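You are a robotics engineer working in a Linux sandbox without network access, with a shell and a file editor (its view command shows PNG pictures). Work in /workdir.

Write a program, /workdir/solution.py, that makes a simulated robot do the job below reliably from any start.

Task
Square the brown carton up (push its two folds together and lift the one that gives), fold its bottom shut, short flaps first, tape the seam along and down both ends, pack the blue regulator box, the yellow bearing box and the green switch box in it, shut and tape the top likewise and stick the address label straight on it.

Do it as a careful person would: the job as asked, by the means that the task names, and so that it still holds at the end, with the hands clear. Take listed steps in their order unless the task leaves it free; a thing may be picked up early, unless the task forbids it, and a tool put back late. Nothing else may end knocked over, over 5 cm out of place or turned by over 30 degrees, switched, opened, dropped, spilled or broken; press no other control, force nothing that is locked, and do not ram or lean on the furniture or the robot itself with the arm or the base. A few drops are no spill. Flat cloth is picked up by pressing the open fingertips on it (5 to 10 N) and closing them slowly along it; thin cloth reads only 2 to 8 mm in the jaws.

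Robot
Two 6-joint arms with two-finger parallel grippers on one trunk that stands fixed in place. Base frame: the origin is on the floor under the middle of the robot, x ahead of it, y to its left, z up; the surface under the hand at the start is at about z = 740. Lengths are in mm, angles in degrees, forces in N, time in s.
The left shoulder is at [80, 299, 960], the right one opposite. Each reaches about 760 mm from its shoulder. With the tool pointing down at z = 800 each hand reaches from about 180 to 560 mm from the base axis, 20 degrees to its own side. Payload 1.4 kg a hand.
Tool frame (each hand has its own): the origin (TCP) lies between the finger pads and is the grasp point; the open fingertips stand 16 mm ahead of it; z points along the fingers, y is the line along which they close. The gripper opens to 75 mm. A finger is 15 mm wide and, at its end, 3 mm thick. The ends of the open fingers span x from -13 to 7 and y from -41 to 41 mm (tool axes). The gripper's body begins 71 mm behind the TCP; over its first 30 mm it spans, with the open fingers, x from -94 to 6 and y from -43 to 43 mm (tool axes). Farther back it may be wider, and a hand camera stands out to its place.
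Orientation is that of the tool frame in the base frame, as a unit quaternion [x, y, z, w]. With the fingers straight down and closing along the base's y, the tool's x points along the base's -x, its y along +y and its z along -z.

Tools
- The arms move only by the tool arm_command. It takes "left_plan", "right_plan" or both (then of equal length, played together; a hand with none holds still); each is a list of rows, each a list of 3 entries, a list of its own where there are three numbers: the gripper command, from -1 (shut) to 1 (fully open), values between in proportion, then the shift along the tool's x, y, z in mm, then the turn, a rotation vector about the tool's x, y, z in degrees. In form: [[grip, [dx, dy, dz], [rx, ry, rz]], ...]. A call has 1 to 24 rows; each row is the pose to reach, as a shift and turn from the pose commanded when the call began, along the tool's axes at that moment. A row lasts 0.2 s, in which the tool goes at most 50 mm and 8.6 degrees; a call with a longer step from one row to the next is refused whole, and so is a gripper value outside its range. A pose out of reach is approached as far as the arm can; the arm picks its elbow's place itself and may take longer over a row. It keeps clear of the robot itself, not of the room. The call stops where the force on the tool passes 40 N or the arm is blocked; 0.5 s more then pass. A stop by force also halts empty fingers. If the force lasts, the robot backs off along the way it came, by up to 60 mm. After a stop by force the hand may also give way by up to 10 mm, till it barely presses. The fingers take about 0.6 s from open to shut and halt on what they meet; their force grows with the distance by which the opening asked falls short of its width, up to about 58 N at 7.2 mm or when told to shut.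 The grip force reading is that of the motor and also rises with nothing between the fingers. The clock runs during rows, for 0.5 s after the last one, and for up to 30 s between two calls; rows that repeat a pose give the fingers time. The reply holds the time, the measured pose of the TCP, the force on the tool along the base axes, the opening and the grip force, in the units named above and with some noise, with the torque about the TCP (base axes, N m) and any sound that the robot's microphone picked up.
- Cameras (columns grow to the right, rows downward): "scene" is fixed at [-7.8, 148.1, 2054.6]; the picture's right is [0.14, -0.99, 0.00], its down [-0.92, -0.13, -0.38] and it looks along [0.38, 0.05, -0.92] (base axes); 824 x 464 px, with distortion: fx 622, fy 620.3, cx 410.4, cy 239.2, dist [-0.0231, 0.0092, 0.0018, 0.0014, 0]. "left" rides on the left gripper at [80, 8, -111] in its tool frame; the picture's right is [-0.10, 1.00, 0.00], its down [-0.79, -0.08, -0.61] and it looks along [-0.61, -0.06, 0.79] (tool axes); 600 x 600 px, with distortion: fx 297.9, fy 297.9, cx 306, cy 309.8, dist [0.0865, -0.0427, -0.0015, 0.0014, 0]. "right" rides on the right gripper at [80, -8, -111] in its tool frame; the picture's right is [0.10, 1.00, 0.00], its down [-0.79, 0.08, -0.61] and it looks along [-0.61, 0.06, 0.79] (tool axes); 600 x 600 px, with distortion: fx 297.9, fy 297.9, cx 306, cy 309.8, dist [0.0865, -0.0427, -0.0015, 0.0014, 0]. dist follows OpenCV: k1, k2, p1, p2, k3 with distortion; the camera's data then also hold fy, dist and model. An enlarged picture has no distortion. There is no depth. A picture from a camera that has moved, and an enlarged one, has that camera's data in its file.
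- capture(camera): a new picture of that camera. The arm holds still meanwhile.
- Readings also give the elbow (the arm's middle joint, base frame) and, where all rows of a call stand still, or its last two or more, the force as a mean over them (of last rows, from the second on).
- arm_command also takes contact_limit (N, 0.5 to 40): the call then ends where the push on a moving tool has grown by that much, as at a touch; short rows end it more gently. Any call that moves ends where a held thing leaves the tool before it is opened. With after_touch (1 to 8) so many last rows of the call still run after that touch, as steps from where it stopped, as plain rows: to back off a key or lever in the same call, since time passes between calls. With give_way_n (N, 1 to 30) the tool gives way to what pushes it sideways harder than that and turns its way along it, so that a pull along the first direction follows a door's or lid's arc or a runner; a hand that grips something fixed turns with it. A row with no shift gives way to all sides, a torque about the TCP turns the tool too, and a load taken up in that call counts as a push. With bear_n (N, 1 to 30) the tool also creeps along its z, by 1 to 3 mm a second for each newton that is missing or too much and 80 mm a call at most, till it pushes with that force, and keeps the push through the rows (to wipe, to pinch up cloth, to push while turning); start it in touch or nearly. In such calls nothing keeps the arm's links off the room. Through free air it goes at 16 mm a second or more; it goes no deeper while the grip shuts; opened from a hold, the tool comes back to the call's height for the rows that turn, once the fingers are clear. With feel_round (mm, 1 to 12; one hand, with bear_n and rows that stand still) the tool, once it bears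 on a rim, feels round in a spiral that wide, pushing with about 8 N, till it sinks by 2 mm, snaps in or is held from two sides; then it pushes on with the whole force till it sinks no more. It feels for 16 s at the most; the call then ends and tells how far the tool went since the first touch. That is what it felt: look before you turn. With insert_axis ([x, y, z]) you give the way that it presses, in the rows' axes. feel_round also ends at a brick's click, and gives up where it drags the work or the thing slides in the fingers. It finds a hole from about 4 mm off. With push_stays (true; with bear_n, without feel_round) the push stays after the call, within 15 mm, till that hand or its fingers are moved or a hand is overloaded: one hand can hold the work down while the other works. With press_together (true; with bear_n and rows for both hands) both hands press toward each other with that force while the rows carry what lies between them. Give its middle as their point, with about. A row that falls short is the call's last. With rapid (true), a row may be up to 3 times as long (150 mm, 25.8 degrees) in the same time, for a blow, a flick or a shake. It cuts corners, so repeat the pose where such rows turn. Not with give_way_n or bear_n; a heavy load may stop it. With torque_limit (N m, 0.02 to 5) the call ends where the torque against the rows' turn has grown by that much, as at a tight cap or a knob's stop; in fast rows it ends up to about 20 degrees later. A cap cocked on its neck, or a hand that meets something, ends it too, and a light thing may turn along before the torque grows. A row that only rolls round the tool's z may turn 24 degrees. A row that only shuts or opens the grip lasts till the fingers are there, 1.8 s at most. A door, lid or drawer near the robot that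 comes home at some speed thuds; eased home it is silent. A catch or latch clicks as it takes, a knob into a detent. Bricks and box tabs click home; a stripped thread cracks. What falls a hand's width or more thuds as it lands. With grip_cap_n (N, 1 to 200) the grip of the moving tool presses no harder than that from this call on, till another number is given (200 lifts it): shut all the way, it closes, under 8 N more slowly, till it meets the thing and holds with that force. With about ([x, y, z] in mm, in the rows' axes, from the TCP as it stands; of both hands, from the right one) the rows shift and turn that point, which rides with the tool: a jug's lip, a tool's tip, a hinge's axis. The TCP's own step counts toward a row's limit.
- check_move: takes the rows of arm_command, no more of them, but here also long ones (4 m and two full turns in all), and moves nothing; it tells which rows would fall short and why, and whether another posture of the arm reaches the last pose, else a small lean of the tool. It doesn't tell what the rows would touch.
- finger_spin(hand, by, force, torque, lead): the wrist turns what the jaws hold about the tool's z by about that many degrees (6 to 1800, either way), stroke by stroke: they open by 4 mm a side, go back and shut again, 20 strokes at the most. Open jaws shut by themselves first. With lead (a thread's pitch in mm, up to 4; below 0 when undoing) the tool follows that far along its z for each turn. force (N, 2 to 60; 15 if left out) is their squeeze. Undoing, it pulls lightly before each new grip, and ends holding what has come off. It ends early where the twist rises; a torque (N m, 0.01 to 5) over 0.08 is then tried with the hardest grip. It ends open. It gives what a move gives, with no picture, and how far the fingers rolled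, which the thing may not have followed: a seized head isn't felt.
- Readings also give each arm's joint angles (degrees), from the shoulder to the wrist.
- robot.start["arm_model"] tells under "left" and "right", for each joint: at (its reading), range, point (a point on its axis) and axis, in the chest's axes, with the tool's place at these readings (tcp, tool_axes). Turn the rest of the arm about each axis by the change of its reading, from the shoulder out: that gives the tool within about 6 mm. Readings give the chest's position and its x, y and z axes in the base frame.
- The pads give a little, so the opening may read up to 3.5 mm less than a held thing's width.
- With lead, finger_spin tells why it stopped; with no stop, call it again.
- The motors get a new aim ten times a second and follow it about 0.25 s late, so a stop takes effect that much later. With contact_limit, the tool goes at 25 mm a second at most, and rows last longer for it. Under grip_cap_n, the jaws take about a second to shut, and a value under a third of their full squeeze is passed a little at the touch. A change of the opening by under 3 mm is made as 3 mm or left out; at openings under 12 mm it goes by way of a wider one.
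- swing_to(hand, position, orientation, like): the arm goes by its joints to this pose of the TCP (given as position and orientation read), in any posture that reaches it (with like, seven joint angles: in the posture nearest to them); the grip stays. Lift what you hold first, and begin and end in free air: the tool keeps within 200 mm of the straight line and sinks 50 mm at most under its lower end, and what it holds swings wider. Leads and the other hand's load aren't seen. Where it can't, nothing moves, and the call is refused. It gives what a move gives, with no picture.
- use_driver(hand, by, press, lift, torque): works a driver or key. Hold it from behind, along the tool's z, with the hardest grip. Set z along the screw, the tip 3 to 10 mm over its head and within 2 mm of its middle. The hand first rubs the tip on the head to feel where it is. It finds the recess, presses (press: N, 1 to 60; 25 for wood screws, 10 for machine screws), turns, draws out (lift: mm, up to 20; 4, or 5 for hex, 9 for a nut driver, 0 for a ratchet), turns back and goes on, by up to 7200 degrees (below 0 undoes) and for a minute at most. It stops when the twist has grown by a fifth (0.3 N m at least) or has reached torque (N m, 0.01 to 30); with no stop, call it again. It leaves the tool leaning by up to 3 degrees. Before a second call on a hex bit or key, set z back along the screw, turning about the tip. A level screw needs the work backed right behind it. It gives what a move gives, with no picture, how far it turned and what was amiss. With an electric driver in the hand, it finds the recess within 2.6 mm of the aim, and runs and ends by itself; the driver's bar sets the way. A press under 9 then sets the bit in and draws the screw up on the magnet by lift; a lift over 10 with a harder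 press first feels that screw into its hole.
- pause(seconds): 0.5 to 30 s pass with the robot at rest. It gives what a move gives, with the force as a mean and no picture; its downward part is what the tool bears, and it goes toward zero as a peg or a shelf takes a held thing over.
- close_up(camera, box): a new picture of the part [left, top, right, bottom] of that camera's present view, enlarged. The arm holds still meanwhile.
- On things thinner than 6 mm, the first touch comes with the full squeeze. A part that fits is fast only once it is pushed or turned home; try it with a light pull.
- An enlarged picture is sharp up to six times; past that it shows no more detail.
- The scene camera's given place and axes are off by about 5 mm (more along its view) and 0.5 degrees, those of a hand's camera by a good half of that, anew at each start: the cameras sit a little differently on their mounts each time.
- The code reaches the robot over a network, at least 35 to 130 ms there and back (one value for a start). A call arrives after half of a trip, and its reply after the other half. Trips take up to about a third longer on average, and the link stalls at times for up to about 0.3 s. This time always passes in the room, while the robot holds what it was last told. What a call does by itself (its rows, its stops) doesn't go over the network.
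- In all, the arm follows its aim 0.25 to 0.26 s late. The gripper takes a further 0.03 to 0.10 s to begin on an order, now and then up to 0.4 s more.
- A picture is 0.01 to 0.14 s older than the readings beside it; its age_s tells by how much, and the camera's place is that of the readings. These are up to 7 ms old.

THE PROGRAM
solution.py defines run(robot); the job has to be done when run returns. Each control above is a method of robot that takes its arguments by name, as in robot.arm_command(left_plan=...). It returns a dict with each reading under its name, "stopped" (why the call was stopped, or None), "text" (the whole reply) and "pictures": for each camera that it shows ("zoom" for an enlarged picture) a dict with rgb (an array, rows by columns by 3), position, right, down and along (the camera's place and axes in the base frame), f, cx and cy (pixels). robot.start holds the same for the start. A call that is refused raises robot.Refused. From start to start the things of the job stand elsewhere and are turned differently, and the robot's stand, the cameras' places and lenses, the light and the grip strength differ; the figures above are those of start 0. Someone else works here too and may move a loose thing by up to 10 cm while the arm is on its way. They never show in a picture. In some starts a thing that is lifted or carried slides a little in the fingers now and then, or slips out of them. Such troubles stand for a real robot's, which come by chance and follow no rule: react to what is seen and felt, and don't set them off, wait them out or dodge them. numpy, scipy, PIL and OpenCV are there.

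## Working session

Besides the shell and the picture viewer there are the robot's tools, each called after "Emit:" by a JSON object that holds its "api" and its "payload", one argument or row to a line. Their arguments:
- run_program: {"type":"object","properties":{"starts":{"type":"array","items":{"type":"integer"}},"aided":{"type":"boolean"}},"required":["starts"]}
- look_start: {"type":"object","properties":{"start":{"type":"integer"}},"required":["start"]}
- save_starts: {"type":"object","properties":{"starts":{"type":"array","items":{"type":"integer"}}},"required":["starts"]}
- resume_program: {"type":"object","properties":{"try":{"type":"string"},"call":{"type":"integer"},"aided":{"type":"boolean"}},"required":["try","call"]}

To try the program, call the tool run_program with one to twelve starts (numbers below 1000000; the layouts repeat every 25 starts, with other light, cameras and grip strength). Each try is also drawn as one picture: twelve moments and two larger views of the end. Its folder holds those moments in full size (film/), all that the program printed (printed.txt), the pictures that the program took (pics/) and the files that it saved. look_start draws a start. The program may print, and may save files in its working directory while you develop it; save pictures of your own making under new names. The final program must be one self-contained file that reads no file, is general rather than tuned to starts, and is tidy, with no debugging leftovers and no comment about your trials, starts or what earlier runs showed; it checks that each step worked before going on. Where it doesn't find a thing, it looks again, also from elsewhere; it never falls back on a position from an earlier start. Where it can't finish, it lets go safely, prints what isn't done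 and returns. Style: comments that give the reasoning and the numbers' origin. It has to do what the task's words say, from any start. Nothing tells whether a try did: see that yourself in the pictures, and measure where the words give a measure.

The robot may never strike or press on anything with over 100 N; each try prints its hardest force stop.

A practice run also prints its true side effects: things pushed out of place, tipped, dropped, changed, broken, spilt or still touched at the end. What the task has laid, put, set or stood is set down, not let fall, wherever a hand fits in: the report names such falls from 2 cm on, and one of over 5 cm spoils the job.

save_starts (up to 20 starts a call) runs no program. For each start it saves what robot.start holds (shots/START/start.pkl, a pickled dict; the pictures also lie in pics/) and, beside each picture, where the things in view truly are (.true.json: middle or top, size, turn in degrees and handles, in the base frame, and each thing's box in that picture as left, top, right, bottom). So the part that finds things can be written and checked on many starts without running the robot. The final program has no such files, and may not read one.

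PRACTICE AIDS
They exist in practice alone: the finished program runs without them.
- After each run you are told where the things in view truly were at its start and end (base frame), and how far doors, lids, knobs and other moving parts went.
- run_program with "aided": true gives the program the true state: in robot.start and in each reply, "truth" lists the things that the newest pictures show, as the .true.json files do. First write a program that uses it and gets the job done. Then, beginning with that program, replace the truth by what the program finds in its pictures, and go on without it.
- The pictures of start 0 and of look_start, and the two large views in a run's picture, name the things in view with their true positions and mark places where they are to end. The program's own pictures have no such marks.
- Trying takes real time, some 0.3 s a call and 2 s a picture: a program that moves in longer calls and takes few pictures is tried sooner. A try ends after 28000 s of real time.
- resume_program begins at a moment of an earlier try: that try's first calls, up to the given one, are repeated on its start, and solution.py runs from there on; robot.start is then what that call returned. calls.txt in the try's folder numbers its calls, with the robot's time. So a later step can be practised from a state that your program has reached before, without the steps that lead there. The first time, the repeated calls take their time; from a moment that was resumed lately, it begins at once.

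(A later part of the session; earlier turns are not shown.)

```bash
cd /workdir && cat -n src/b_arms.py
```

```text
     1	
     2	
     3	# ---------------------------------------------------------------------------- kinematics
     4	# From robot.start["arm_model"]: a base turn, three parallel joints, a wrist yaw and a roll.
     5	# The readings' third entry is no joint and is left out.
     6	
     7	UPPER_ARM, FOREARM, WRIST_LINK = 264.0, 252.2, 74.0
     8	ELBOW_CROOK = 13.76  # the forearm's bend: the arm is straight at this elbow reading
     9	WRIST_TO_TCP = np.array([44.3, 0, 166.0])
    10	# The elbow stays 15 degrees bent; any straighter, the robot may bend it the wrong way.
    11	LOWEST = np.array([-148, -88, ELBOW_CROOK + 15, -88, 2, -118])
    12	HIGHEST = np.array([173, 118, 175, 88, 178, 118])
    13	# N m per radian, from how far the joints trail under the tape gun's weight.
    14	STIFFNESS = np.array([80, 80, 80, 10, 10, 10.0])
    15	
    16	FINGERTIP = (-3, 0, 16)  # the middle of the fingers' ends, in the tool frame
    17	FINGER_BACK = (7, 0, 16)  # the end of their straight side; the other side slopes away
    18	
    19	
    20	def arm_base(side):
    21	    return np.array([60.0, 300 * SIGN[side], 960])
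    22	
    23	
    24	def links(side, q):
    25	    """The tool's pose, and the places of shoulder, elbow and the two wrist joints."""
    26	    s = -SIGN[side]
    27	    heading = rot(Z, s * q[0])
    28	    pitch = q[1] + q[2] + q[3]
    29	    points = [arm_base(side) + 20 * heading[:, 0]]
    30	    for length, a in ((UPPER_ARM, q[1]), (FOREARM, q[1] + q[2] - ELBOW_CROOK), (WRIST_LINK, pitch)):
    31	        points.append(points[-1] + length * (sind(a) * heading[:, 0] + cosd(a) * Z))
    32	    R = heading @ rot(Y, pitch) @ rot(X, s * (q[4] - 90)) @ rot(Z, s * q[5])
    33	    return pose(points[-1] + R @ WRIST_TO_TCP, R), np.array(points)
    34	
    35	
    36	def tool_at(side, q):
    37	    return links(side, q)[0]
    38	
    39	
    40	def own_weight(side, q):
    41	    """The torques on the three parallel joints from 8 N at elbow and wrist and 10 N in the hand."""
    42	    T, points = links(side, q)
    43	    out = np.vstack([points[:3], at(T, (-44, 0, -100))]) @ unit(points[0] - arm_base(side))
    44	    return np.triu(out - out[:3, None]) @ (0, 8, 8, 10) / 1000
    45	
    46	
    47	def joints_for(side, T):
    48	    """The elbow-up joint angles for a pose. Out of reach, the elbow comes out past straight."""
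    49	    s = -SIGN[side]
    50	    wrist = at(T, -WRIST_TO_TCP) - arm_base(side)
    51	    heading = np.degrees(np.arctan2(wrist[1], wrist[0]))
    52	    R = rot(Z, -heading) @ T[:3, :3]
    53	    pitch = wrap(np.degrees(np.arctan2(R[0, 2], R[2, 2])) - 150) + 150
    54	    yaw = -np.degrees(np.arcsin(np.clip(R[1, 2], -1, 1)))
    55	    rest = (rot(Y, pitch) @ rot(X, yaw)).T @ R
    56	    roll = np.degrees(np.arctan2(rest[1, 0], rest[0, 0]))
    57	    out = norm(wrist[:2]) - 20 - WRIST_LINK * sind(pitch)
    58	    up = wrist[2] - WRIST_LINK * cosd(pitch)
    59	    span = np.hypot(out, up)
    60	    bend = np.arccos(np.clip((span ** 2 - UPPER_ARM ** 2 - FOREARM ** 2)
    61	                             / (2 * UPPER_ARM * FOREARM), -1, 1))
    62	    shoulder = np.degrees(np.arctan2(out, up)
    63	                          - np.arctan2(FOREARM * np.sin(bend), UPPER_ARM + FOREARM * np.cos(bend)))
    64	    elbow = np.degrees(bend) + ELBOW_CROOK
    65	    too_far = max(0, span - UPPER_ARM - FOREARM)
    66	    return np.array([s * heading, shoulder, elbow - too_far / 4, pitch - shoulder - elbow,
    67	                     90 + s * yaw, s * roll])
    68	
    69	
    70	def margin(side, T):
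    71	    """Degrees left to the nearest joint's end at this pose; below 0 it is out of reach."""
    72	    q = joints_for(side, T)
    73	    return min((q - LOWEST).min(), (HIGHEST - q).min())
    74	
    75	
    76	def with_point(place, R, point=FINGERTIP):
    77	    """The pose of this orientation that brings a point of the tool to a place."""
    78	    return pose(np.asarray(place, float) - R @ point, R)
    79	
    80	
    81	def bearing(side, T, *loads):
    82	    """The command that leaves the soft arm at T under outer loads, each (place, force)."""
    83	    q = joints_for(side, T)
    84	    here = tool_at(side, q)
    85	    torque = np.zeros(6)
    86	    for i, step in enumerate(np.eye(6) * 0.01):
    87	        moved = tool_at(side, q + step) @ inverse(here)
    88	        work = sum((at(moved, place) - place) @ force for place, force in loads)
    89	        torque[i] = work / 1000 / np.radians(0.01)
    90	    return tool_at(side, q - np.degrees(torque / STIFFNESS)) @ inverse(here) @ T
    91	
    92	
    93	def pressing(side, T, force, point=FINGERTIP):
    94	    """The command with which a point of the tool, held up at T, pushes with this force."""
    95	    return bearing(side, T, (at(T, point), -np.asarray(force, float)))
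    96	
    97	
    98	def leaned(side, T, point=FINGERTIP):
    99	    """T tipped outward about a point of the tool, as little as it takes to come within reach."""
   100	    outward = unit((T[:3, 3] - arm_base(side)) * (1, 1, 0))
   101	    for lean in range(0, 61, 3):
   102	        tipped = with_point(at(T, point), rot(np.cross(outward, Z), lean) @ T[:3, :3], point)
   103	        if margin(side, tipped) > 5:
   104	            return tipped
   105	    return T
   106	
   107	
   108	def hand_balls(opening):
   109	    """Balls (x, y, z, radius) that cover the gripper, in the tool frame."""
   110	    half = opening / 2
   111	    return np.array([ball for s in (1, -1) for ball in (
   112	        (-3, s * (half + 2), 7, 12), (-9, s * (half + 5), -15, 19), (-22, s * (half + 8), -43, 30),
   113	        (-18, s * 28, -80, 30), (-68, s * 25, -78, 30))] + [(-44, 0, -118, 36)])
   114	
   115	
   116	CAMERA_BALLS = np.array([(80, 0, -125, 22), (50, 0, -135, 13), (20, 0, -140, 15)])
   117	
   118	
   119	def moved_balls(T, balls):
   120	    return np.c_[at(T, balls[:, :3]), balls[:, 3]]
   121	
   122	
   123	def arm_balls(side, q):
   124	    """Balls that cover an arm from the shoulder to the wrist."""
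   125	    shoulder, elbow, pitch_joint, yaw_joint = links(side, q)[1]
   126	    centres = np.vstack([np.linspace(shoulder, elbow, 5), np.linspace(elbow, pitch_joint, 6)[1:],
   127	                         yaw_joint])
   128	    return np.c_[centres, [55] * 5 + [45] * 4 + [50, 48]]
   129	
   130	
   131	def clearance(balls, blocks, others):
   132	    """The least room between balls and the table, blocks (pose, half sizes) and other balls."""
   133	    room = [balls[:, 2] - TABLE, (norm(balls[:, None, :3] - others[:, :3]) - others[:, 3]).min(1)]
   134	    for T, half in blocks:
   135	        beyond = np.abs(at(inverse(T), balls[:, :3])) - half
   136	        room.append(norm(np.maximum(beyond, 0)) + np.minimum(beyond.max(1), 0))
   137	    return (np.min(room, axis=0) - balls[:, 3]).min()
   138	
   139	
   140	# ---------------------------------------------------------------------------- moving the arms
   141	
   142	def other(side):
   143	    return SIDES[side == "left"]
   144	
   145	
   146	def both(make):
   147	    """A pose or a list of poses for each hand, as the arguments of a move."""
   148	    return {side: make(side) for side in SIDES}
   149	
   150	
   151	HAND_CAMERA = np.array([80, 0, -111])  # in the tool frame
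   152	SIGHT = rot(Y, -16) @ Z  # the middle of its free view: 22 degrees above the fingertips
   153	
   154	
   155	def looking(eye, target, roll=0):
   156	    """The tool's pose with its camera at `eye`; at roll 0 the fingers are beyond the target."""
   157	    R = axes(np.subtract(target, eye), -Z) @ rot(Z, roll) @ rot(Y, 16)
   158	    return with_point(eye, R, HAND_CAMERA)
   159	
   160	
   161	def viewpoint(side, target, swing=0):
   162	    """A pose in reach from which the hand's camera looks down on a place."""
   163	    back = rot(Z, swing) @ unit((arm_base(side) - target) * (1, 1, 0))
   164	    poses = [looking(target + back * distance + 290 * Z, target, roll)
   165	             for distance in range(100, 400, 40) for roll in (0, 30, -30)]
   166	    return next((T for T in poses if margin(side, T) > 8), REST[side])
   167	
   168	
   169	# Beside the work, out of the scene camera's way and with the whole carton in the hands' view.
   170	REST = both(lambda side: looking((230, 390 * SIGN[side], 1050), (425, 0, 850), 15 * SIGN[side]))
   171	
   172	
   173	class Arms:
   174	    """Moves the hands to true poses, keeping count of what the robot was last told."""
   175	
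   176	    ROW = 0.2  # s a row lasts
   177	
   178	    def __init__(self, robot, calibration):
   179	        self.robot, self.calibration = robot, calibration
   180	        self.reading = robot.start
   181	        self.aim = both(self.read)  # commands are relative to the last one, so it has to be known
   182	        self.adrift = set(SIDES)  # hands whose aim is known only to within the joints' friction
   183	        self.jaws = both(self.opening)
   184	        self.carried = both(lambda side: np.zeros((0, 4)))  # balls round a held thing
   185	        self.blocks = {}  # what stands in the way, by name
   186	        self.moves = 0  # tells whether anything may have changed since a look
   187	
   188	    def call(self, name, **arguments):
   189	        try:
   190	            reply = getattr(self.robot, name)(**arguments)
   191	        except self.robot.Refused as refusal:
   192	            raise Setback(f"the robot refused: {refusal}")
   193	        if "left_position" in reply:
   194	            self.reading = reply
   195	        return reply
   196	
   197	    def read(self, side):
   198	        turn = Rotation.from_quat(self.reading[side + "_orientation"]).as_matrix()
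   199	        return pose(self.reading[side + "_position"], turn)
   200	
   201	    def read_joints(self, side):
   202	        return np.delete(self.reading[side + "_joint angles"], 2)
   203	
   204	    def opening(self, side):
   205	        return self.reading[side + "_opening"]
   206	
   207	    def heard(self, sound):
   208	        """Whether the microphone picked this up during the last call."""
   209	        return any(line.startswith("heard") and sound in line for line in self.reading["text"].split("\n"))
   210	
   211	    def true_joints(self, side):
   212	        q = self.read_joints(side)
   213	        return q + self.calibration.offsets(side, q)
   214	
   215	    def where(self, side):
   216	        """Where the tool truly is."""
   217	        return self.calibration.correction(side, self.read_joints(side)) @ self.read(side)
   218	
   219	    def goal(self, side):
   220	        """Where the tool would truly be if nothing held it back."""
   221	        return self.calibration.correction(side, joints_for(side, self.aim[side])) @ self.aim[side]
   222	
   223	    def command(self, side, T):
   224	        """What the robot has to be told for a true pose; cut back to the joints' ranges."""
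   225	        q = joints_for(side, T)
   226	        q[2] = max(q[2], ELBOW_CROOK)
   227	        q -= self.calibration.offsets(side, q)
   228	        # Shoulder and wrist make up for the elbow, so that the tool merely falls short.
   229	        q += max(LOWEST[2] - q[2], 0) * np.array([0, -0.5, 1, -0.5, 0, 0])
   230	        return tool_at(side, np.clip(q, LOWEST, HIGHEST))
   231	
   232	    def balls(self, side, q):
   233	        on_tool = np.vstack([hand_balls(self.jaws[side]), CAMERA_BALLS, self.carried[side]])
   234	        return np.vstack([moved_balls(tool_at(side, q), on_tool), arm_balls(side, q)])
   235	
   236	    def move(self, speed=150, turn=35, jaws=None, wait=0, **ways):
   237	        """Go straight through the poses given for each hand, both keeping step.
   238	
   239	        `jaws` gives openings by hand, `wait` the seconds to stay at the end. A stop is a Setback.
   240	        """
   241	        ways = {side: [self.command(side, T) for T in np.reshape(way, (-1, 4, 4))]
   242	                for side, way in ways.items()}
   243	        rows = {side: [self.aim[side]] for side in ways}
   244	        for i in range(max(map(len, ways.values()))):
   245	            legs = {side: (rows[side][-1], way[min(i, len(way) - 1)]) for side, way in ways.items()}
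   246	            seconds = max(max(np.divide(gap(*leg), (speed, turn))) for leg in legs.values())
   247	            # Near full reach a short way is a wide turn of the joints, which trail unevenly.
   248	            swing = max(np.abs(joints_for(side, A) - joints_for(side, B)).max() for side, (A, B) in legs.items())
   249	            count = int(max(seconds, swing / 45) / self.ROW) + 1
   250	            for side, leg in legs.items():
   251	                rows[side] += [blend(*leg, (k + 1) / count) for k in range(count)]
   252	        self.jaws.update(jaws or {})
   253	        self.play({side: path[1:] + path[-1:] * round(wait / self.ROW)
   254	                   for side, path in rows.items()})
   255	
   256	    def play(self, rows, **options):
   257	        """Send commands row by row, in calls of the 24 rows that the robot takes at most."""
   258	        for first in range(0, max(map(len, rows.values())), 24):
   259	            plans = {}
   260	            for side, path in rows.items():
   261	                steps = [inverse(self.aim[side]) @ T for T in path[first:first + 24]]
   262	                grip = float(np.clip(self.jaws[side] / 37.5 - 1, -1, 1))
   263	                plans[side + "_plan"] = [[grip, T[:3, 3].round(2).tolist(),
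   264	                                          turn_of(T[:3, :3]).round(3).tolist()] for T in steps]
   265	            reply = self.call("arm_command", **plans, **options)
   266	            self.moves += 1
   267	            for side, path in rows.items():
   268	                # After a stop the robot takes the measured pose as its command.
   269	                self.aim[side] = self.read(side) if reply["stopped"] else path[first:first + 24][-1]
   270	            if "out of reach" in reply["text"]:
   271	                self.adrift |= set(rows)
   272	            if reply["stopped"]:
   273	                self.adrift = set(SIDES)  # a hand that only held still may be stopped as well
   274	                raise Setback(f"the arm stopped: {reply['stopped']}")
   275	
   276	    def fingers(self, side, opening, force=None):
   277	        """Set the jaws and give them the second they take; returns the opening reached."""
   278	        self.jaws[side] = opening
   279	        self.play({side: [self.aim[side]] * 5}, **({"grip_cap_n": force} if force else {}))
   280	        return self.opening(side)
   281	
   282	    def settle(self, side, T, **options):
   283	        """Go to T and make up for what friction left of the way (8 mm with a level hand).
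   284	
   285	        Once they move again the joints slip a little farther than told, so three quarters will do.
   286	        """
   287	        self.move(**{side: T}, **options)
   288	        short = T[:3, 3] - self.where(side)[:3, 3]
   289	        if norm(short) > 25:
   290	            raise Setback(f"something is in the {side} hand's way")
   291	        if norm(short) > 2:
   292	            self.move(**{side: pose(0.75 * short) @ T}, **options)
   293	
   294	    def route(self, side, T, others):
   295	        """Joint angles on a short way to T that keeps 20 mm clear, or comes nearest to that."""
   296	        def detours(end):
   297	            return [], [raised(end, 70)], [pose((-30, 60 * SIGN[side], 130)) @ end]
   298	
   299	        start = self.goal(side)
   300	        blocks = list(self.blocks.values())
   301	        least, best = np.inf, None
   302	        for vias in itertools.product(detours(start), ([], [REST[side]]), detours(T)):
   303	            stops = [start, *(leaned(side, V) for V in sum(vias, [])), T]
   304	            stops = np.clip([joints_for(side, stop) for stop in stops], LOWEST, HIGHEST)
   305	            way = [q for a, b in zip(stops, stops[1:])
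   306	                   for q in np.linspace(a, b, int(np.abs(b - a).max() / 4) + 2)[1:]]
   307	            cost = 30 * len(way)
   308	            for q in way:
   309	                if cost < least:
   310	                    cost += max(20 - clearance(self.balls(side, q), blocks, others), 0) ** 2
   311	            if cost < least:
   312	                least, best = cost, way
   313	        return best
   314	
   315	    def travel(self, jaws=None, **goals):
   316	        """Take the hands through free air, by their joints and round what is in the way."""
   317	        self.jaws.update(jaws or {})
   318	        ways = {}
   319	        for side, T in goals.items():
   320	            mate = other(side)
   321	            there = joints_for(mate, goals[mate]) if mate in goals else self.true_joints(mate)
   322	            ways[side] = [tool_at(side, q) for q in self.route(side, T, self.balls(mate, there))]
   323	        self.move(speed=230, turn=42, **ways)
   324	        for side in self.adrift & set(goals):
   325	            # swing_to is the one absolute command, so it makes the aim known again.
   326	            aim = self.aim[side]
   327	            self.call("swing_to", hand=side, position=aim[:3, 3].tolist(),
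   328	                      orientation=Rotation.from_matrix(aim[:3, :3]).as_quat().tolist(),
   329	                      like=list(self.reading[side + "_joint angles"]))
   330	            self.adrift.remove(side)
   331	
   332	    def rest(self, *sides):
   333	        sides = [side for side in sides or SIDES
   334	                 if side in self.adrift or max(gap(self.goal(side), REST[side])) > 15]
   335	        if sides:
   336	            self.travel(**{side: REST[side] for side in sides})
```

```bash
cd /workdir && cat -n src/e_job.py src/g_run.py && cat -n src/f_steps.py | sed -n 720,800p
```

```text
     1	
     2	
     3	# ---------------------------------------------------------------------------- looking, and starting over
     4	
     5	class Unfinished(Exception):
     6	    """A step has failed too often for the job to go on."""
     7	
     8	
     9	class Job:
    10	    """What is known about the things, with the means to look at them and to repeat a step."""
    11	
    12	    def __init__(self, robot):
    13	        self.arms = Arms(robot, Calibration())
    14	        self.scene = View("scene", robot.start["pictures"]["scene"], self.arms)
    15	        self.carton, self.gun, self.label = FlatCarton(), Gun(), Label()
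    16	        self.gun_home, self.edge = None, None
    17	        self.boxes = [Box("blue regulator box", (75, 55, 40)), Box("yellow bearing box", (52, 52, 30)),
    18	                      Box("green switch box", (70, 40, 34))]
    19	        self.held = both(lambda side: None)  # a thing, and the tool's pose in that thing's frame
    20	        self.expected = []  # what the carton may have become since the last look
    21	        self.seen, self.seen_after = [], None  # the last pictures; the move before the last look
    22	        self.leftmost = 0
    23	        self.fence(arm_base("left")[1] + 250)
    24	
    25	    def do(self, step, *arguments):
    26	        """Call a step till it returns True. It does so only when it sees its aim reached."""
    27	        for _ in range(7):
    28	            try:
    29	                if step(self, *arguments):
    30	                    return
    31	            except Setback as setback:
    32	                print(f"{step.__name__}: {setback}")
    33	                self.recover()
    34	        raise Unfinished(step.__name__)
    35	
    36	    def on_table(self, x, y, room):
    37	        """This x, or the greater one at which a place is `room` inside the table's near edge."""
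    38	        return x + max(room - at(inverse(self.edge), (x, y, TABLE))[0], 0) / self.edge[0, 0]
    39	
    40	    def before_feeder(self, x):
    41	        """This x, or the lesser one at which the carton can be turned without meeting the label."""
    42	        return min(x, self.label.values[0] - 235)
    43	
    44	    def fence(self, y):
    45	        """Widen the work area to the left. Beyond it, things may stand as high as the open carton."""
    46	        self.leftmost = max(self.leftmost, y)
    47	        self.arms.blocks["beyond"] = spot(500, self.leftmost + 300), np.array([500, 300, 170])
    48	
    49	    def picture(self, camera):
    50	        return View(camera, self.arms.call("capture", camera=camera)["pictures"][camera], self.arms)
    51	
    52	    def views(self, thing, radius=100):
    53	        """Pictures from each camera that faces the thing's surroundings; the far one enlarges."""
    54	        T, half = thing.block()
    55	        pixels = self.scene.project(at(T, cuboid(0, 2 * (half + (radius, radius, 0))).reshape(-1, 3)))
    56	        size = self.scene.rgb.shape[1::-1]
    57	        box = np.clip([np.fmin.reduce(pixels), np.fmax.reduce(pixels)], 0, size)
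    58	        views = []
    59	        if (box[1] - box[0]).min() > 40:
    60	            reply = self.arms.call("close_up", camera="scene", box=box.astype(int).ravel().tolist())
    61	            views.append(View("scene", reply["pictures"]["zoom"], self.arms))
    62	        for side in SIDES:
    63	            hand = self.arms.where(side)
    64	            ray = at(inverse(hand), T[:3, 3]) - HAND_CAMERA
    65	            # Under a load the wrist bends by degrees that the readings do not show.
    66	            free = not self.held[side] and gap(hand, self.arms.goal(side))[0] < 25
    67	            if free and unit(ray) @ SIGHT > cosd(40) and norm(ray) < 750:
    68	                views.append(self.picture(side))
    69	        for view in views if thing.name != "carton" else ():
    70	            view.hide_behind(*self.arms.blocks["carton"], T[2, 3] + half[2] + 10)
    71	        self.seen = views
    72	        return views
    73	
    74	    def sight(self, *things, radius=130, turn=40):
    75	        """Which of these is seen with the hands where they are, now with its values; or None."""
    76	        views = self.views(things[0], radius)
    77	        if not views:
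    78	            return None
    79	        support, values, thing = locate(things, views, radius, turn)
    80	        if support < thing.enough:
    81	            return None
    82	        thing.values = values
    83	        self.arms.blocks[thing.name] = thing.block()
    84	        return thing
    85	
    86	    def find(self, *things, radius=130, turn=40):
    87	        """Like `sight`, but if need be a free hand goes to look: there, nearer, farther and aside."""
    88	        centre = things[0].block()[0][:3, 3]
    89	        free = [side for side in SIDES if not self.held[side]]
    90	        side = max(free, key=lambda side: SIGN[side] * centre[1])
    91	        thing = self.sight(*things, radius=radius, turn=turn)
    92	        for shift, swing in ((0, 0), (-120, 0), (120, 0), (0, 40), (0, -40)):
    93	            if thing is None:
    94	                self.arms.travel(**{side: viewpoint(side, centre + shift * X, swing)})
    95	                thing = self.sight(*things, radius=radius + 60, turn=turn)
    96	        if thing is None:
    97	            raise Setback(f"the {things[0].name} is not to be seen")
    98	        return thing
    99	
   100	    def expect(self, *cartons):
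   101	        """Say what an action will make of the carton. The next look tells whether it did."""
   102	        self.expected = list(cartons)
   103	        self.arms.blocks["expected"] = cartons[0].block()
   104	
   105	    def look(self):
   106	        """The carton, as seen with the hands out of the way."""
   107	        self.arms.rest()
   108	        if self.seen_after != self.arms.moves:
   109	            self.carton = self.find(*self.expected, self.carton)
   110	            self.expected, self.seen_after = [], self.arms.moves
   111	            self.arms.blocks.pop("expected", None)
   112	        return self.carton
   113	
   114	    def confirm(self, thing):
   115	        """A glance just before the touch, since a thing may be moved while the arm is on its way."""
   116	        before = thing.values
   117	        if self.sight(thing) and norm(thing.values[:2] - before[:2]) > 15:
   118	            raise Setback(f"the {thing.name} has been moved")
   119	        thing.values = before
   120	
   121	    def take(self, side, thing, grasp):
   122	        self.held[side] = thing, grasp
   123	        self.arms.carried[side] = moved_balls(inverse(grasp), thing.balls)
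   124	        self.arms.blocks.pop(thing.name, None)
   125	
   126	    def let_go(self, side, opening):
   127	        """Open the jaws; what they held is taken to lie where the hand has brought it."""
   128	        thing, grasp = self.held[side]
   129	        T = self.arms.where(side) @ inverse(grasp)
   130	        thing.values = np.array([*T[:2, 3], yaw_of(T)])
   131	        self.held[side], self.arms.carried[side] = None, np.zeros((0, 4))
   132	        self.arms.blocks[thing.name] = thing.block()
   133	        self.arms.fingers(side, opening)
   134	
   135	    def back_off(self, side):
   136	        """Take one hand out of whatever it touches, along its fingers and then upward."""
   137	        arms = self.arms
   138	        if self.held[side] and arms.opening(side) < self.held[side][0].width / 2:
   139	            print(f"the {self.held[side][0].name} has slipped out of the fingers")
   140	            self.let_go(side, 45)
   141	        if not self.held[side] and 1 < arms.opening(side) < 20:
   142	            arms.fingers(side, 25)
   143	        T = arms.where(side)
   144	        if max(gap(T, REST[side])) > 30:
   145	            T = T if self.held[side] else T @ pose((0, 0, -30))
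   146	            arms.move(speed=80, **{side: [T, leaned(side, raised(T, 70))]})
   147	
   148	    def recover(self):
   149	        """Get the hands clear and empty after a setback, as far as that can be done."""
   150	        for action, side in itertools.product((Job.back_off, put_away), SIDES[::-1]):
   151	            for _ in range(2):
   152	                try:
   153	                    action(self, side)
   154	                    break
   155	                except Setback as setback:
   156	                    print(f"while getting the {side} hand free: {setback}")
   157	
   158	
   159	# ---------------------------------------------------------------------------- the job
   160	
   161	def plan(job):
   162	    """The parts of the job in their order, each with its steps and their arguments."""
   163	    blue, yellow, green = job.boxes
   164	    shut = [(fold_short_flaps,), (fold_long_flap, "near"), (fold_long_flap, "far")]
   165	    return {
   166	        "square the carton up": [(find_carton,), (calibrate,), (find_tools,), (move_gun, GUN_PARK),
   167	                                 (drag_flat,), (calibrate,), (open_up,), (square_up,)],
   168	        "fold its bottom shut": [(stand_up,), *shut],
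   169	        "tape its bottom": [(tape,)],
   170	        # The short flaps have to swing in between the boxes' ends, so all stand in the middle,
   171	        # the yellow one on the blue. The bottom's two layers are 6 mm thick.
   172	        "pack the boxes": [(tumble,), (find_boxes,), (pack, blue, -32, 7),
   173	                           (pack, yellow, -35, 46), (pack, green, 35, 5)],
   174	        "fold its top shut": shut,
   175	        "tape its top": [(tape,)],
   176	        "stick the label on": [(place, *LABELLING_PLACE), (peel_label,), (stick_label,)],
   177	        "put the tape gun back": [(return_gun,)],
   178	    }
   179	
   180	
   181	def return_gun(job):
   182	    return job.gun_home is None or move_gun(job, job.gun_home)
   183	
   184	
   185	def run(robot):
   186	    job = Job(robot)
   187	    parts = plan(job)
   188	    try:
   189	        for part in list(parts):
   190	            for step in parts[part]:
   191	                job.do(*step)
   192	            del parts[part]
   193	        job.arms.rest()
   194	    except (Unfinished, Setback) as reason:
   195	        print(f"Stopped at {reason}. Not done: {', '.join(parts) or 'nothing'}.")
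   196	        job.recover()
   720	    arms.travel(left=above[0])
   721	    job.confirm(job.carton)
   722	    arms.move(left=[above[1], raised(T, 15)], speed=120)
   723	    arms.move(left=T, speed=40)
   724	    job.let_go("left", arms.opening("left") + 7)
   725	    arms.move(left=[T @ pose((0, 0, -35)), *above[::-1]], speed=120)
   726	    # Glare may take all colour from its top, but without the box the board would show there.
   727	    view = job.picture("left")
   728	    top = view.project(at(raised(box.frame, floor), face_points(box.local[:1])))
   729	    return np.nan_to_num(sample(view.map("board"), top)[:, 0]).mean() < 0.4
   730	
   731	
   732	# ---------------------------------------------------------------------------- the label
   733	
   734	LABELLING_PLACE = (405, 230, 0, 75)  # leaves the right arm room to lie low behind the label
   735	
   736	
   737	def at_label(L, along, height):
   738	    """The right hand with its jaws above and below the label's plane, so far from its near end.
   739	
   740	    It points 25 degrees down, which keeps its camera above the carton's top.
   741	    """
   742	    return L @ pose((along - Label.LENGTH / 2, 0, height), rot(Y, 25) @ axes(X, Y))
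   743	
   744	
   745	def peel_label(job):
   746	    """Pinch the end that stands out of the feeder and draw the label straight off."""
   747	    arms, label = job.arms, job.label
   748	    if job.held["right"]:
   749	        arms.rest("right")
   750	        if fit(label, label.values, job.views(label))[0] < label.enough:
   751	            return True
   752	        job.held["right"], arms.carried["right"] = None, np.zeros((0, 4))
   753	    L = job.find(label).frame
   754	    arms.travel(right=at_label(L, -63, 60), jaws={"right": 75})
   755	    job.confirm(label)
   756	    # Wide open, the lower finger passes well under the label. It lifts the end as it shuts; any
   757	    # lower, the sloping jaws would bend the label against the feeder's bar.
   758	    arms.settle("right", at_label(L, -40, 19))
   759	    arms.settle("right", at_label(L, 3, 19), speed=50)
   760	    job.take("right", label, at_label(pose(), 0, 0))
   761	    arms.fingers("right", 0, 5)
   762	    arms.fingers("right", 0, 200)
   763	    arms.move(right=[at_label(L, -back, height)
   764	                     for back, height in ((33, 22), (73, 27), (113, 37), (133, 100))], speed=40)
   765	    arms.blocks["feeder"] = label.block()
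   766	
   767	
   768	def stick_label(job):
   769	    """Lay the label along the middle of the near long flap and press it on with the left hand."""
   770	    arms, S = job.arms, job.look().frame
   771	    L = S @ pose((-FLAP / 2, 0, 0), rot(Z, 90))
   772	
   773	    def thumb(along, height, force=0):
   774	        R = S[:3, :3] @ rot(X, -25) @ axes(-Z, Y)
   775	        return pressing("left", with_point(at(L, (along, 0, height)), R), -force * Z)
   776	
   777	    if not job.held["right"]:
   778	        label = job.find(Label((*L[:2, 3], yaw_of(L)), L[2, 3]), radius=60)
   779	        if abs(wrap(label.values[2] - yaw_of(L), 180)) > 8:
   780	            raise Unfinished("the label, which is on but askew")
   781	        return True
   782	    # It droops by 20 degrees, so its far end lands first and the hand draws back as it comes down.
   783	    arms.travel(right=at_label(L, 22, 110))
   784	    job.confirm(job.carton)
   785	    arms.settle("right", at_label(L, 22, 85), speed=50)
   786	    arms.move(right=[at_label(L, *stage) for stage in ((11, 50), (3, 28), (0, 10))], speed=30)
   787	    arms.travel(left=thumb(35, 60), jaws={"left": 45})
   788	    arms.move(left=[thumb(35, 10), thumb(35, 0), thumb(35, 0, 8)], speed=50)
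   789	    job.held["right"], arms.carried["right"] = None, np.zeros((0, 4))
   790	    arms.fingers("right", 12)
   791	    arms.move(right=[at_label(L, -30, 16), at_label(L, -55, 40)], speed=30)
   792	    arms.move(right=at_label(L, -170, 100))
   793	    arms.move(left=[thumb(35, 0), thumb(35, 25)] + [
   794	        thumb(along, height, force) for along in (0, -40)
   795	        for height, force in ((25, 0), (0, 0), (0, 8), (0, 0), (25, 0))], speed=50)
   796	    arms.move(left=thumb(-40, 80))
```

```bash
cd /workdir && cat -n src/f_steps.py | sed -n 1,380p
```

```text
     1	
     2	
     3	# ---------------------------------------------------------------------------- getting ready
     4	# A step looks first and returns True if its aim is reached. Otherwise it acts, and `Job.do`
     5	# calls it again.
     6	
     7	# Camera place, point looked at and roll for the left hand, mirrored for the right one. Of the
     8	# poses in reach, these leave the least doubt about the fingertips: about 1.3 mm.
     9	CALIBRATION_POSES = (((370, 220, 940), (460, 70), 0), ((290, 320, 990), (520, -130), -120),
    10	                     ((460, 90, 1020), (500, 140), -20), ((450, 380, 940), (550, 20), 40),
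    11	                     ((430, 180, 1080), (420, 170), 0), ((340, 300, 910), (550, -50), -20))
    12	
    13	
    14	def find_carton(job):
    15	    job.arms.rest()
    16	    return job.find(job.carton, radius=450, turn=70)
    17	
    18	
    19	def calibrate(job):
    20	    """Fit cameras and joint offsets to the flat carton's outline, seen from many postures."""
    21	    def posture(side, eye, target, roll):
    22	        mirror = np.array([1, SIGN[side], 1])
    23	        return looking(eye * mirror, (*target, TABLE) * mirror, roll * SIGN[side])
    24	
    25	    arms, carton = job.arms, job.look()
    26	    before = job.seen
    27	    views = []
    28	    for left, right in zip(CALIBRATION_POSES, CALIBRATION_POSES[::-1]):
    29	        arms.travel(left=posture("left", *left), right=posture("right", *right),
    30	                    jaws=both(lambda side: 75))
    31	        views += [job.picture(side) for side in SIDES]
    32	    place = carton.frame
    33	    if gap(place, job.look().frame)[0] > 8:
    34	        raise Setback("the carton was moved meanwhile")
    35	    support, values = fit(carton, carton.values, before + views, calibrate=True)
    36	    if support < carton.enough:
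    37	        raise Setback("the pictures of the carton disagree")
    38	    carton.values = values
    39	    if job.edge is None:
    40	        for view in views:
    41	            view.hide_behind(*carton.block(), TABLE)
    42	        job.edge = table_edge(views)
    43	    return True
    44	
    45	
    46	def find_tools(job):
    47	    job.find(job.label, radius=560, turn=60)
    48	    job.gun_home = job.find(job.gun, radius=620, turn=180).frame
    49	    return True
    50	
    51	
    52	# ---------------------------------------------------------------------------- handling the tape gun
    53	
    54	def gun_grasp(x, z, backward=False, lean=0):
    55	    return pose((x, -17, z), rot(Y, -lean) @ axes(-Z, X if backward else -X))
    56	
    57	
    58	# The right wrist can hold the gun upright over the seam only with the backward grasp, and reaches
    59	# that grasp only when the nose points to the right. So the gun waits that way, beside the work.
    60	TAPING_GRASP = gun_grasp(-34, -5, backward=True, lean=9)
    61	GUN_PARK = spot(430, -470, -90, Gun().height)
    62	# For merely moving it. All keep the fingers' sides clear of the roll, and all reach the park.
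    63	CARRYING_GRASPS = ([gun_grasp(-66, -3, False, lean) for lean in (0, 15, 30)]
    64	                   + [gun_grasp(-40, -3, True, lean) for lean in (0, -12, -24)])
    65	
    66	
    67	def holding_gun(job, G, *loads):
    68	    """The command that holds the gun at G against its weight and other loads."""
    69	    weight = at(G, Gun.MASS_CENTRE), -Gun.WEIGHT * Z
    70	    return bearing("right", G @ job.held["right"][1], weight, *loads)
    71	
    72	
    73	def grip(job, side, thing, grasp, opening, force, height):
    74	    """Take a thing that lies on the table, with a last look at it from just above."""
    75	    arms = job.arms
    76	    planned = thing.frame
    77	    arms.travel(jaws={side: opening}, **{side: leaned(side, raised(planned @ grasp, height))})
    78	    if not job.sight(thing) or (np.array(gap(planned, thing.frame)) > (20, 10)).any():
    79	        raise Setback(f"the {thing.name} has been moved")
    80	    arms.move(**{side: leaned(side, raised(thing.frame @ grasp, height - 10))})
    81	    arms.settle(side, thing.frame @ grasp, speed=70)
    82	    if abs(arms.fingers(side, 0, force) - thing.width) > 7:
    83	        arms.fingers(side, opening)
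    84	        raise Setback(f"the jaws did not get the {thing.name}")
    85	    job.take(side, thing, grasp)
    86	
    87	
    88	def take_gun(job, grasp):
    89	    grip(job, "right", job.gun, grasp, 50, 200, 70)
    90	    job.arms.move(right=holding_gun(job, raised(job.gun.frame, 45)), speed=100)
    91	
    92	
    93	def put_gun(job, G):
    94	    arms, grasp = job.arms, job.held["right"][1]
    95	    arms.travel(right=holding_gun(job, raised(G, 45)))
    96	    arms.move(right=[holding_gun(job, raised(G, 15)), holding_gun(job, G), G @ grasp], speed=60)
    97	    job.let_go("right", 50)
    98	    arms.move(right=leaned("right", raised(G @ grasp, 70)))
    99	
   100	
   101	def move_gun(job, G):
   102	    """Lay the gun at G; by way of its park if no one grasp is in reach at both places."""
   103	    def room(grasp, goal):
   104	        return min(5, *(margin("right", raised(P @ grasp, up)) for P in (start, goal) for up in (0, 45)))
   105	
   106	    job.arms.rest("right")
   107	    start = job.find(job.gun, turn=180).frame
   108	    distance, angle = gap(start, G)
   109	    if distance < 25 and angle < 10:
   110	        return True
   111	    goals = [G] if gap(start, GUN_PARK)[0] < 40 else [G, GUN_PARK]
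   112	    goal, grasp = max(itertools.product(goals, CARRYING_GRASPS), key=lambda way: room(*way[::-1]))
   113	    take_gun(job, grasp)
   114	    put_gun(job, goal)
   115	
   116	
   117	def put_away(job, side):
   118	    """Set down what a hand still holds after a setback. The label would stick, so it stays."""
   119	    thing, grasp = job.held[side] or (None, None)
   120	    if isinstance(thing, Gun):
   121	        put_gun(job, GUN_PARK)
   122	    elif isinstance(thing, Box):
   123	        put_box_down(job)
   124	
   125	
   126	# ---------------------------------------------------------------------------- squaring the carton up
   127	
   128	SHUT = both(lambda side: 0)
   129	
   130	
   131	def drag_flat(job):
   132	    """Draw the flat carton to where both hands reach it and nothing is in their way."""
   133	    arms, carton = job.arms, job.look()
   134	    # 154 is the carton's half depth and a finger's width; the left hand needs 130 mm beside it.
   135	    goal = spot(min(job.on_table(445, 0, 85), job.label.values[0] - Label.LENGTH / 2 - 154), 50)
   136	    start = carton.frame
   137	    distance, angle = gap(start, goal)
   138	    if distance < 20 and angle < 5:
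   139	        return True
   140	    if abs(start[1, 3] - goal[1, 3]) > 40:
   141	        # Sideways first, so as not to shove the boxes that stand beyond it.
   142	        goal[0, 3] = min(goal[0, 3], start[0, 3])
   143	    # The soft arms and the fingers' creep leave it a fifth of the way behind, 25 mm at most.
   144	    way = goal[:3, 3] - start[:3, 3]
   145	    beyond = pose(unit(way) * min(25, 10 + norm(way) / 5)) @ goal
   146	
   147	    def on_top(side, F, height, force=0):
   148	        place = at(F, (-25, 35 if side == "left" else -170, 12 + height))
   149	        T = with_point(place, F[:3, :3] @ rot(X, -15 * SIGN[side]) @ DOWN)
   150	        return pressing(side, leaned(side, T), -force * Z)
   151	
   152	    arms.travel(jaws=SHUT, **both(lambda side: on_top(side, start, 70)))
   153	    job.confirm(carton)
   154	    job.expect(FlatCarton((*goal[:2, 3], 0)))
   155	    arms.move(speed=50, **both(lambda side: [on_top(side, start, 0), on_top(side, start, 0, 5)]))
   156	    arms.move(speed=60, turn=15, **both(lambda side: [
   157	        on_top(side, blend(start, beyond, t), 0, 5) for t in (0.25, 0.5, 0.75, 1)]))
   158	    arms.move(**both(lambda side: on_top(side, beyond, 70)))
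   159	
   160	
   161	def stop_finger(F, lean=45, aside=0, height=0):
   162	    """The left hand's shut fingers on the table, as a stop just beside the left fold."""
   163	    return F @ with_point((0, 127 + aside, height), rot(X, -lean) @ DOWN)
   164	
   165	
   166	FORWARD = rot(Y, -20) @ DOWN  # the right hand has to reach out to come to the carton's middle
   167	
   168	
   169	def open_up(job):
   170	    """Push the two folds together and lift the right one, till the flat carton springs open."""
   171	    arms, carton = job.arms, job.look()
   172	    if isinstance(carton, Carton) and carton.values[3] > 20:
   173	        return True
   174	    F = carton.frame
   175	
   176	    def stop(push, lean=45):
   177	        # The table's friction takes the rest of the push.
   178	        return pressing("left", stop_finger(F, lean), F[:3, :3] @ (0, -0.7 * push, -6))
   179	
   180	    def finger(inward, height, lean=0):
   181	        return F @ with_point((0, inward - 290, height + 2), rot(X, lean) @ FORWARD)
   182	
   183	    def pushing(inward, height, push, lean=0, sunk=0):
   184	        toward_stop = F[:3, :3] @ unit((0, LONG + WIDE - inward, -height))
   185	        return pressing("right", finger(inward + 2, height - sunk, lean), push * toward_stop, (-3, 0, 10))
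   186	
   187	    def lift(height, push):
   188	        inward = (LONG + WIDE) * (1 - unit((LONG + WIDE, height))[0])
   189	        arms.move(left=stop(push), right=pushing(inward, height, push, -5), speed=50)
   190	        return norm(at(arms.where("left"), FINGERTIP) - at(arms.where("right"), FINGERTIP))
   191	
   192	    def arc(corner, push):
   193	        # The finger slides down the wall as that comes upright, so that it keeps to the corner.
   194	        share = ramp(corner, 30, 80)
   195	        return pushing(WIDE * (1 - cosd(corner)), WIDE * sind(corner), push, 8 - 16 * share, 14 * share)
   196	
   197	    arms.travel(left=stop_finger(F, height=70), right=finger(-22, 70), jaws=SHUT)
   198	    job.confirm(carton)
   199	    job.expect(*[Carton([*carton.values[:3], corner, 0, 0, 0, 0], lying=True) for corner in (40, 20)])
   200	    arms.move(left=stop_finger(F, height=18), right=finger(-22, 18))
   201	    arms.move(left=stop_finger(F, height=-16), right=finger(-22, -6), speed=30)
   202	    arms.move(right=[finger(-22, -2), finger(12, -2)], speed=30)
   203	    lift(40, 5)
   204	    for push in (24, 32):
   205	        span = lift(40, 10)
   206	        # So near its dead centre it takes about 20 N, and more if the finger meets the lower
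   207	        # layer first. Hence the fold is lifted only just off the table till it gives.
   208	        lift(40, push)
   209	        lift(80, 20)
   210	        if lift(110, 10) < span - 12:  # open by 40 degrees, the folds are 24 mm nearer
   211	            break
   212	    else:
   213	        lift(3, 3)
   214	        raise Setback("the folds did not give")
   215	    arms.move(left=stop(4, 50), right=[arc(corner, 5) for corner in (55, 70, 85, 95, 105)], speed=60)
   216	    arms.move(right=[arc(corner, 0) for corner in (90, 75, 60, 45, 35)] + [finger(-5, 150)], speed=80)
   217	    arms.move(left=[stop_finger(F, 50, 15, 10), stop_finger(F, 40, 60, 130)])
   218	
   219	
   220	def astride(F, corner, dip, half=30):
   221	    """The right hand's open jaws astride the right fold, pointing `dip` below level."""
   222	    fold = np.array([-LONG / 2 - WIDE * cosd(corner), 2 + WIDE * sind(corner)])
   223	    across, wall = np.array([sind(dip), cosd(dip)]), -np.array([sind(corner), cosd(corner)])
   224	    # One fingertip lies on the upper wall, the other on the right wall once that is steep enough.
   225	    normal = wall if corner > dip else -across
   226	    middle = np.linalg.solve([(0, 1), normal], [fold[1] + 3 - half * across[1],
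   227	                                                3 + normal @ (fold + half * across)])
   228	    return F @ with_point((0, *middle), rot(X, 90 - dip) @ FORWARD)
   229	
   230	
   231	def square_up(job):
   232	    """The walls spring back by 44 degrees from where they are held, so hold them at 135."""
   233	    arms, carton = job.arms, job.look()
   234	    F, start = carton.frame, carton.values[3]
   235	    if start > 83:
   236	        return True
   237	
   238	    def hand(corner, share=1):
   239	        # Inward as long as the wall is low, downward past upright: that way the carton stays put.
   240	        force = (0, np.interp(corner, (0, 30, 60, 90, 130), (4, 4, 5, 3, 0)),
   241	                 -np.interp(corner, (0, 30, 60, 90, 120, 150), (0, 1, 3, 6, 4, 3)))
   242	        T = astride(F, corner, np.interp(corner, (90, 150), (64, 77)))
   243	        return pressing("right", T, share * F[:3, :3] @ force)
   244	
   245	    arms.travel(left=stop_finger(F, 50, 3, 70), right=pose((0, -20, 35)) @ hand(start, 0),
   246	                jaws={"left": 0, "right": 60})
   247	    job.confirm(carton)
   248	    job.expect(*[Carton([*carton.values[:3], corner, 0, 0, 0, 0], lying=True) for corner in (90, 70)])
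   249	    arms.move(left=stop_finger(F, 50, 3, 18))
   250	    arms.move(left=stop_finger(F, 50, 3, -16), speed=30)
   251	    arms.move(right=[pose((0, -15, 0)) @ hand(start, 0), hand(start, 0)]
   252	              + [hand(corner) for corner in np.linspace(start + 5, 95, 6)], speed=50)
   253	    arms.move(left=[stop_finger(F, 50, 25, 10), stop_finger(F, 30, 130, 130)])
   254	    # The creases give with a time constant of 3 s. The last 6 degrees only press on the stop.
   255	    arms.move(right=[hand(corner) for corner in (110, 125, 135, 141)], speed=40, wait=11)
   256	    away = pose((0, -40, 60)) @ hand(85, 0)
   257	    try:
   258	        arms.move(right=[hand(corner, 0) for corner in (135, 120, 105, 90)] + [away], speed=60)
   259	    except Setback:  # the robot takes the fold's leaving the open jaws for a slip
   260	        arms.move(right=away, speed=60)
   261	
   262	
   263	def stand_up(job):
   264	    """Lift the lying tube by the upper bottom flap, draw it near and roll it onto its far end."""
   265	    arms, carton = job.arms, job.look()
   266	    if not carton.lying:
   267	        return True
   268	    x, y, yaw = job.on_table(435, 10, 110), 10, 15  # where both hands reach the short flaps
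   269	    half = 51 + FLAP
   270	    lying_edge = at(carton.frame, (half, 0, 0))
   271	    standing_edge = at(spot(x, y, yaw), (-HALF_WIDTH, 0, 0))
   272	
   273	    def tube(way, height, tilt):
   274	        """The tube's middle with its lower far edge so far on its way, and tilted about it."""
   275	        edge = lying_edge + (standing_edge - lying_edge) * way + height * Z
   276	        heading = carton.values[2] + (yaw - carton.values[2]) * way ** 2
   277	        return with_point(edge, rot(Z, heading) @ rot(Y, tilt), (half, 0, -HALF_WIDTH))
   278	
   279	    def pinch(K, bend):
   280	        """The left hand on the flap, which is bent up so that the wrist stays in its range."""
   281	        flap = K[:3, :3] @ rot(Y, bend) @ -X
   282	        return pose(at(K, (-51, 35, 86.5)) + 60 * flap, axes(-flap, K[:3, 1]))
   283	
   284	    def rim(K, R, depth, low):
   285	        """The open jaws round the flap's edge."""
   286	        return pose(at(K, (-half, 35, 86.5)) + R @ (0, low, depth), R)
   287	
   288	    first = raised(rim(tube(0, 0, 0), pinch(tube(0, 0, 0), 25)[:3, :3], 15, 0), 8)
   289	    arms.travel(left=pose((-35, 0, 15)) @ first, jaws={"left": 75})
   290	    job.confirm(carton)
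   291	    job.expect(Carton([x, y + 20, yaw, 85, 0, 0, 0, 0]))
   292	    arms.move(left=first, speed=60)
   293	    arms.move(left=pinch(tube(0, 0, 5), 20), jaws={"left": 0}, speed=50, wait=0.8)
   294	    if not 0.8 < arms.opening("left") < 7:
   295	        raise Setback("the jaws did not get the flap")
   296	    # Hanging from the flap it slopes by 50 degrees; set on its edge, it goes over at 57.
   297	    arms.move(left=[pinch(tube(*stage), bend) for stage, bend in (
   298	        ((0.1, 0, 20), 18), ((0.35, 5, 35), 15), ((0.6, 12, 45), 10), ((1, 12, 50), 8))], speed=80)
   299	    arms.move(left=[pinch(tube(1, -5, 50), 8), pinch(tube(1, -5, 62), -2)], speed=40)
   300	    # It rolls on inside the open jaws; a flap that was bent inward would block the short ones.
   301	    R = pinch(tube(1, 0, 60), 0)[:3, :3]
   302	    arms.move(left=rim(tube(1, 0, 63), R, 25, 0), jaws={"left": 37.5}, wait=0.4)
   303	    arms.move(left=[rim(tube(1, 0, tilt), R, 25, -15) for tilt in (70, 80, 90)], speed=50)
   304	    last = rim(tube(1, 0, 90), R, 25, 0)
   305	    arms.move(left=last, jaws={"left": 75}, wait=0.4)
   306	    arms.move(left=[leaned("left", last @ pose((0, 0, -back))) for back in (30, 60)])
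   307	
   308	
   309	# ---------------------------------------------------------------------------- sliding and turning it
   310	
   311	def clamp(side, K, half, gap=0, force=0, bear=0, pitch=None, lean=25):
   312	    """A hand's shut fingertips on one of two opposite walls, on the y axis of K."""
   313	    s = SIGN[side]
   314	    if pitch is None:  # the hand on the far side has to reach out more
   315	        pitch = np.interp(-s * yaw_of(K), (-50, 0, 50), (-8, -30, -50))
   316	    point = (-3, -3 * s, 16)
   317	    T = K @ with_point((0, s * (half + gap), 0), rot(Y, pitch) @ rot(X, -s * lean) @ DOWN, point)
   318	    return pressing(side, T, -s * force * K[:3, 1] + bear * Z, point)
   319	
   320	
   321	def place(job, x, y, yaw, room=100, slack=15):
   322	    """Slide the standing carton between two fingertips; a wide turn takes several holds.
   323	
   324	    Its middle stays `room` inside the table's edge. A flap that it stands on would drop over that.
   325	    """
   326	    arms, carton = job.arms, job.look()
   327	    turn = yaw - carton.values[2]
   328	    x = job.on_table(x if abs(turn) < 25 else job.before_feeder(x), y, room)
   329	    if norm(carton.values[:2] - (x, y)) < slack and abs(turn) < 0.4 * slack:
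   330	        return True
   331	    # The line between the fingertips can lie within 55 degrees of the base's y.
   332	    holds = [(np.clip(axis + turn, -55, 55) - axis, axis, half)
   333	             for quarter, half in ((0, HALF_LENGTH), (90, HALF_WIDTH))
   334	             for axis in [wrap(carton.values[2] + quarter, 180)] if abs(axis) < 62]
   335	    turn, axis, half = min(holds, key=lambda hold: abs(turn - hold[0]))
   336	    # Tape is slippery, so the end walls are taken beside its lane.
   337	    offset = pose((-35 if half == HALF_LENGTH else 0, 0, 0))
   338	    start = spot(*carton.values[:2], axis, carton.height - 30)
   339	    end = spot(x, y, axis + turn, carton.height - 30)
   340	    force = 5 if carton.other_end else 3.5  # packed, it is heavier
   341	
   342	    def hand(side, K, gap=0, force=0, height=0):
   343	        return clamp(side, raised(K @ offset, height), half, gap, force)
   344	
   345	    arms.travel(jaws=SHUT, **both(lambda side: hand(side, start, 30, height=75)))
   346	    job.confirm(carton)
   347	    job.expect(carton.but((x, y, carton.values[2] + turn)))
   348	    arms.move(**both(lambda side: hand(side, start, 20)))
   349	    arms.move(speed=50, **both(lambda side: [hand(side, start), hand(side, start, 0, force)]))
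   350	    arms.move(speed=100, turn=30, **both(lambda side: [
   351	        hand(side, blend(start, end, t), 0, force) for t in np.linspace(0, 1, 10)[1:]]))
   352	    arms.move(speed=80, **both(lambda side: hand(side, end, 20)))
   353	    arms.move(**both(lambda side: hand(side, end, 30, height=75)))
   354	
   355	
   356	def tumble(job):
   357	    """Turn the carton a quarter over, by letting it swing between two fingertips off its middle."""
   358	    arms, carton = job.arms, job.look()
   359	    if carton.other_end and not carton.lying:
   360	        return True
   361	    if not carton.lying:
   362	        job.do(place, job.before_feeder(440), -10, 0)
   363	        carton = job.carton
   364	    x, y = carton.tube(carton.values)[:2, 3]
   365	    yaw = carton.values[2]
   366	    if carton.lying:
   367	        # Held at the open end, it comes upright. The rows are x, height and the hands' pitch.
   368	        way = ((-57, 100, -45), (-57, 135, -22), (-57, 165, 0), (-30, 145, 0), (0, 125, 0), (0, 107, -8))
   369	        after = Carton([x, y, yaw, 90, 0, 0, 0, 0], other_end=90)
   370	    else:
   371	        # Held near the robot, it comes to lie with the open end that way.
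   372	        way = ((-45, 135, -48), (-45, 180, -25), (-45, 208, -12), (-20, 180, -12), (20, 160, -12),
   373	               (20, 135, -12))
   374	        after = Carton([x + 25, y, yaw, 90, 0, 0, 0, 0], lying=True, other_end=90)
   375	
   376	    def hand(side, row, gap=0, force=0, bear=0, height=0):
   377	        K = spot(x, y, yaw) @ pose((row[0], 0, row[1] + height))
   378	        return clamp(side, K, HALF_LENGTH, gap, force, bear, row[2], 40)
   379	
   380	    arms.travel(jaws=SHUT, **both(lambda side: hand(side, way[0], 30, height=100)))
```

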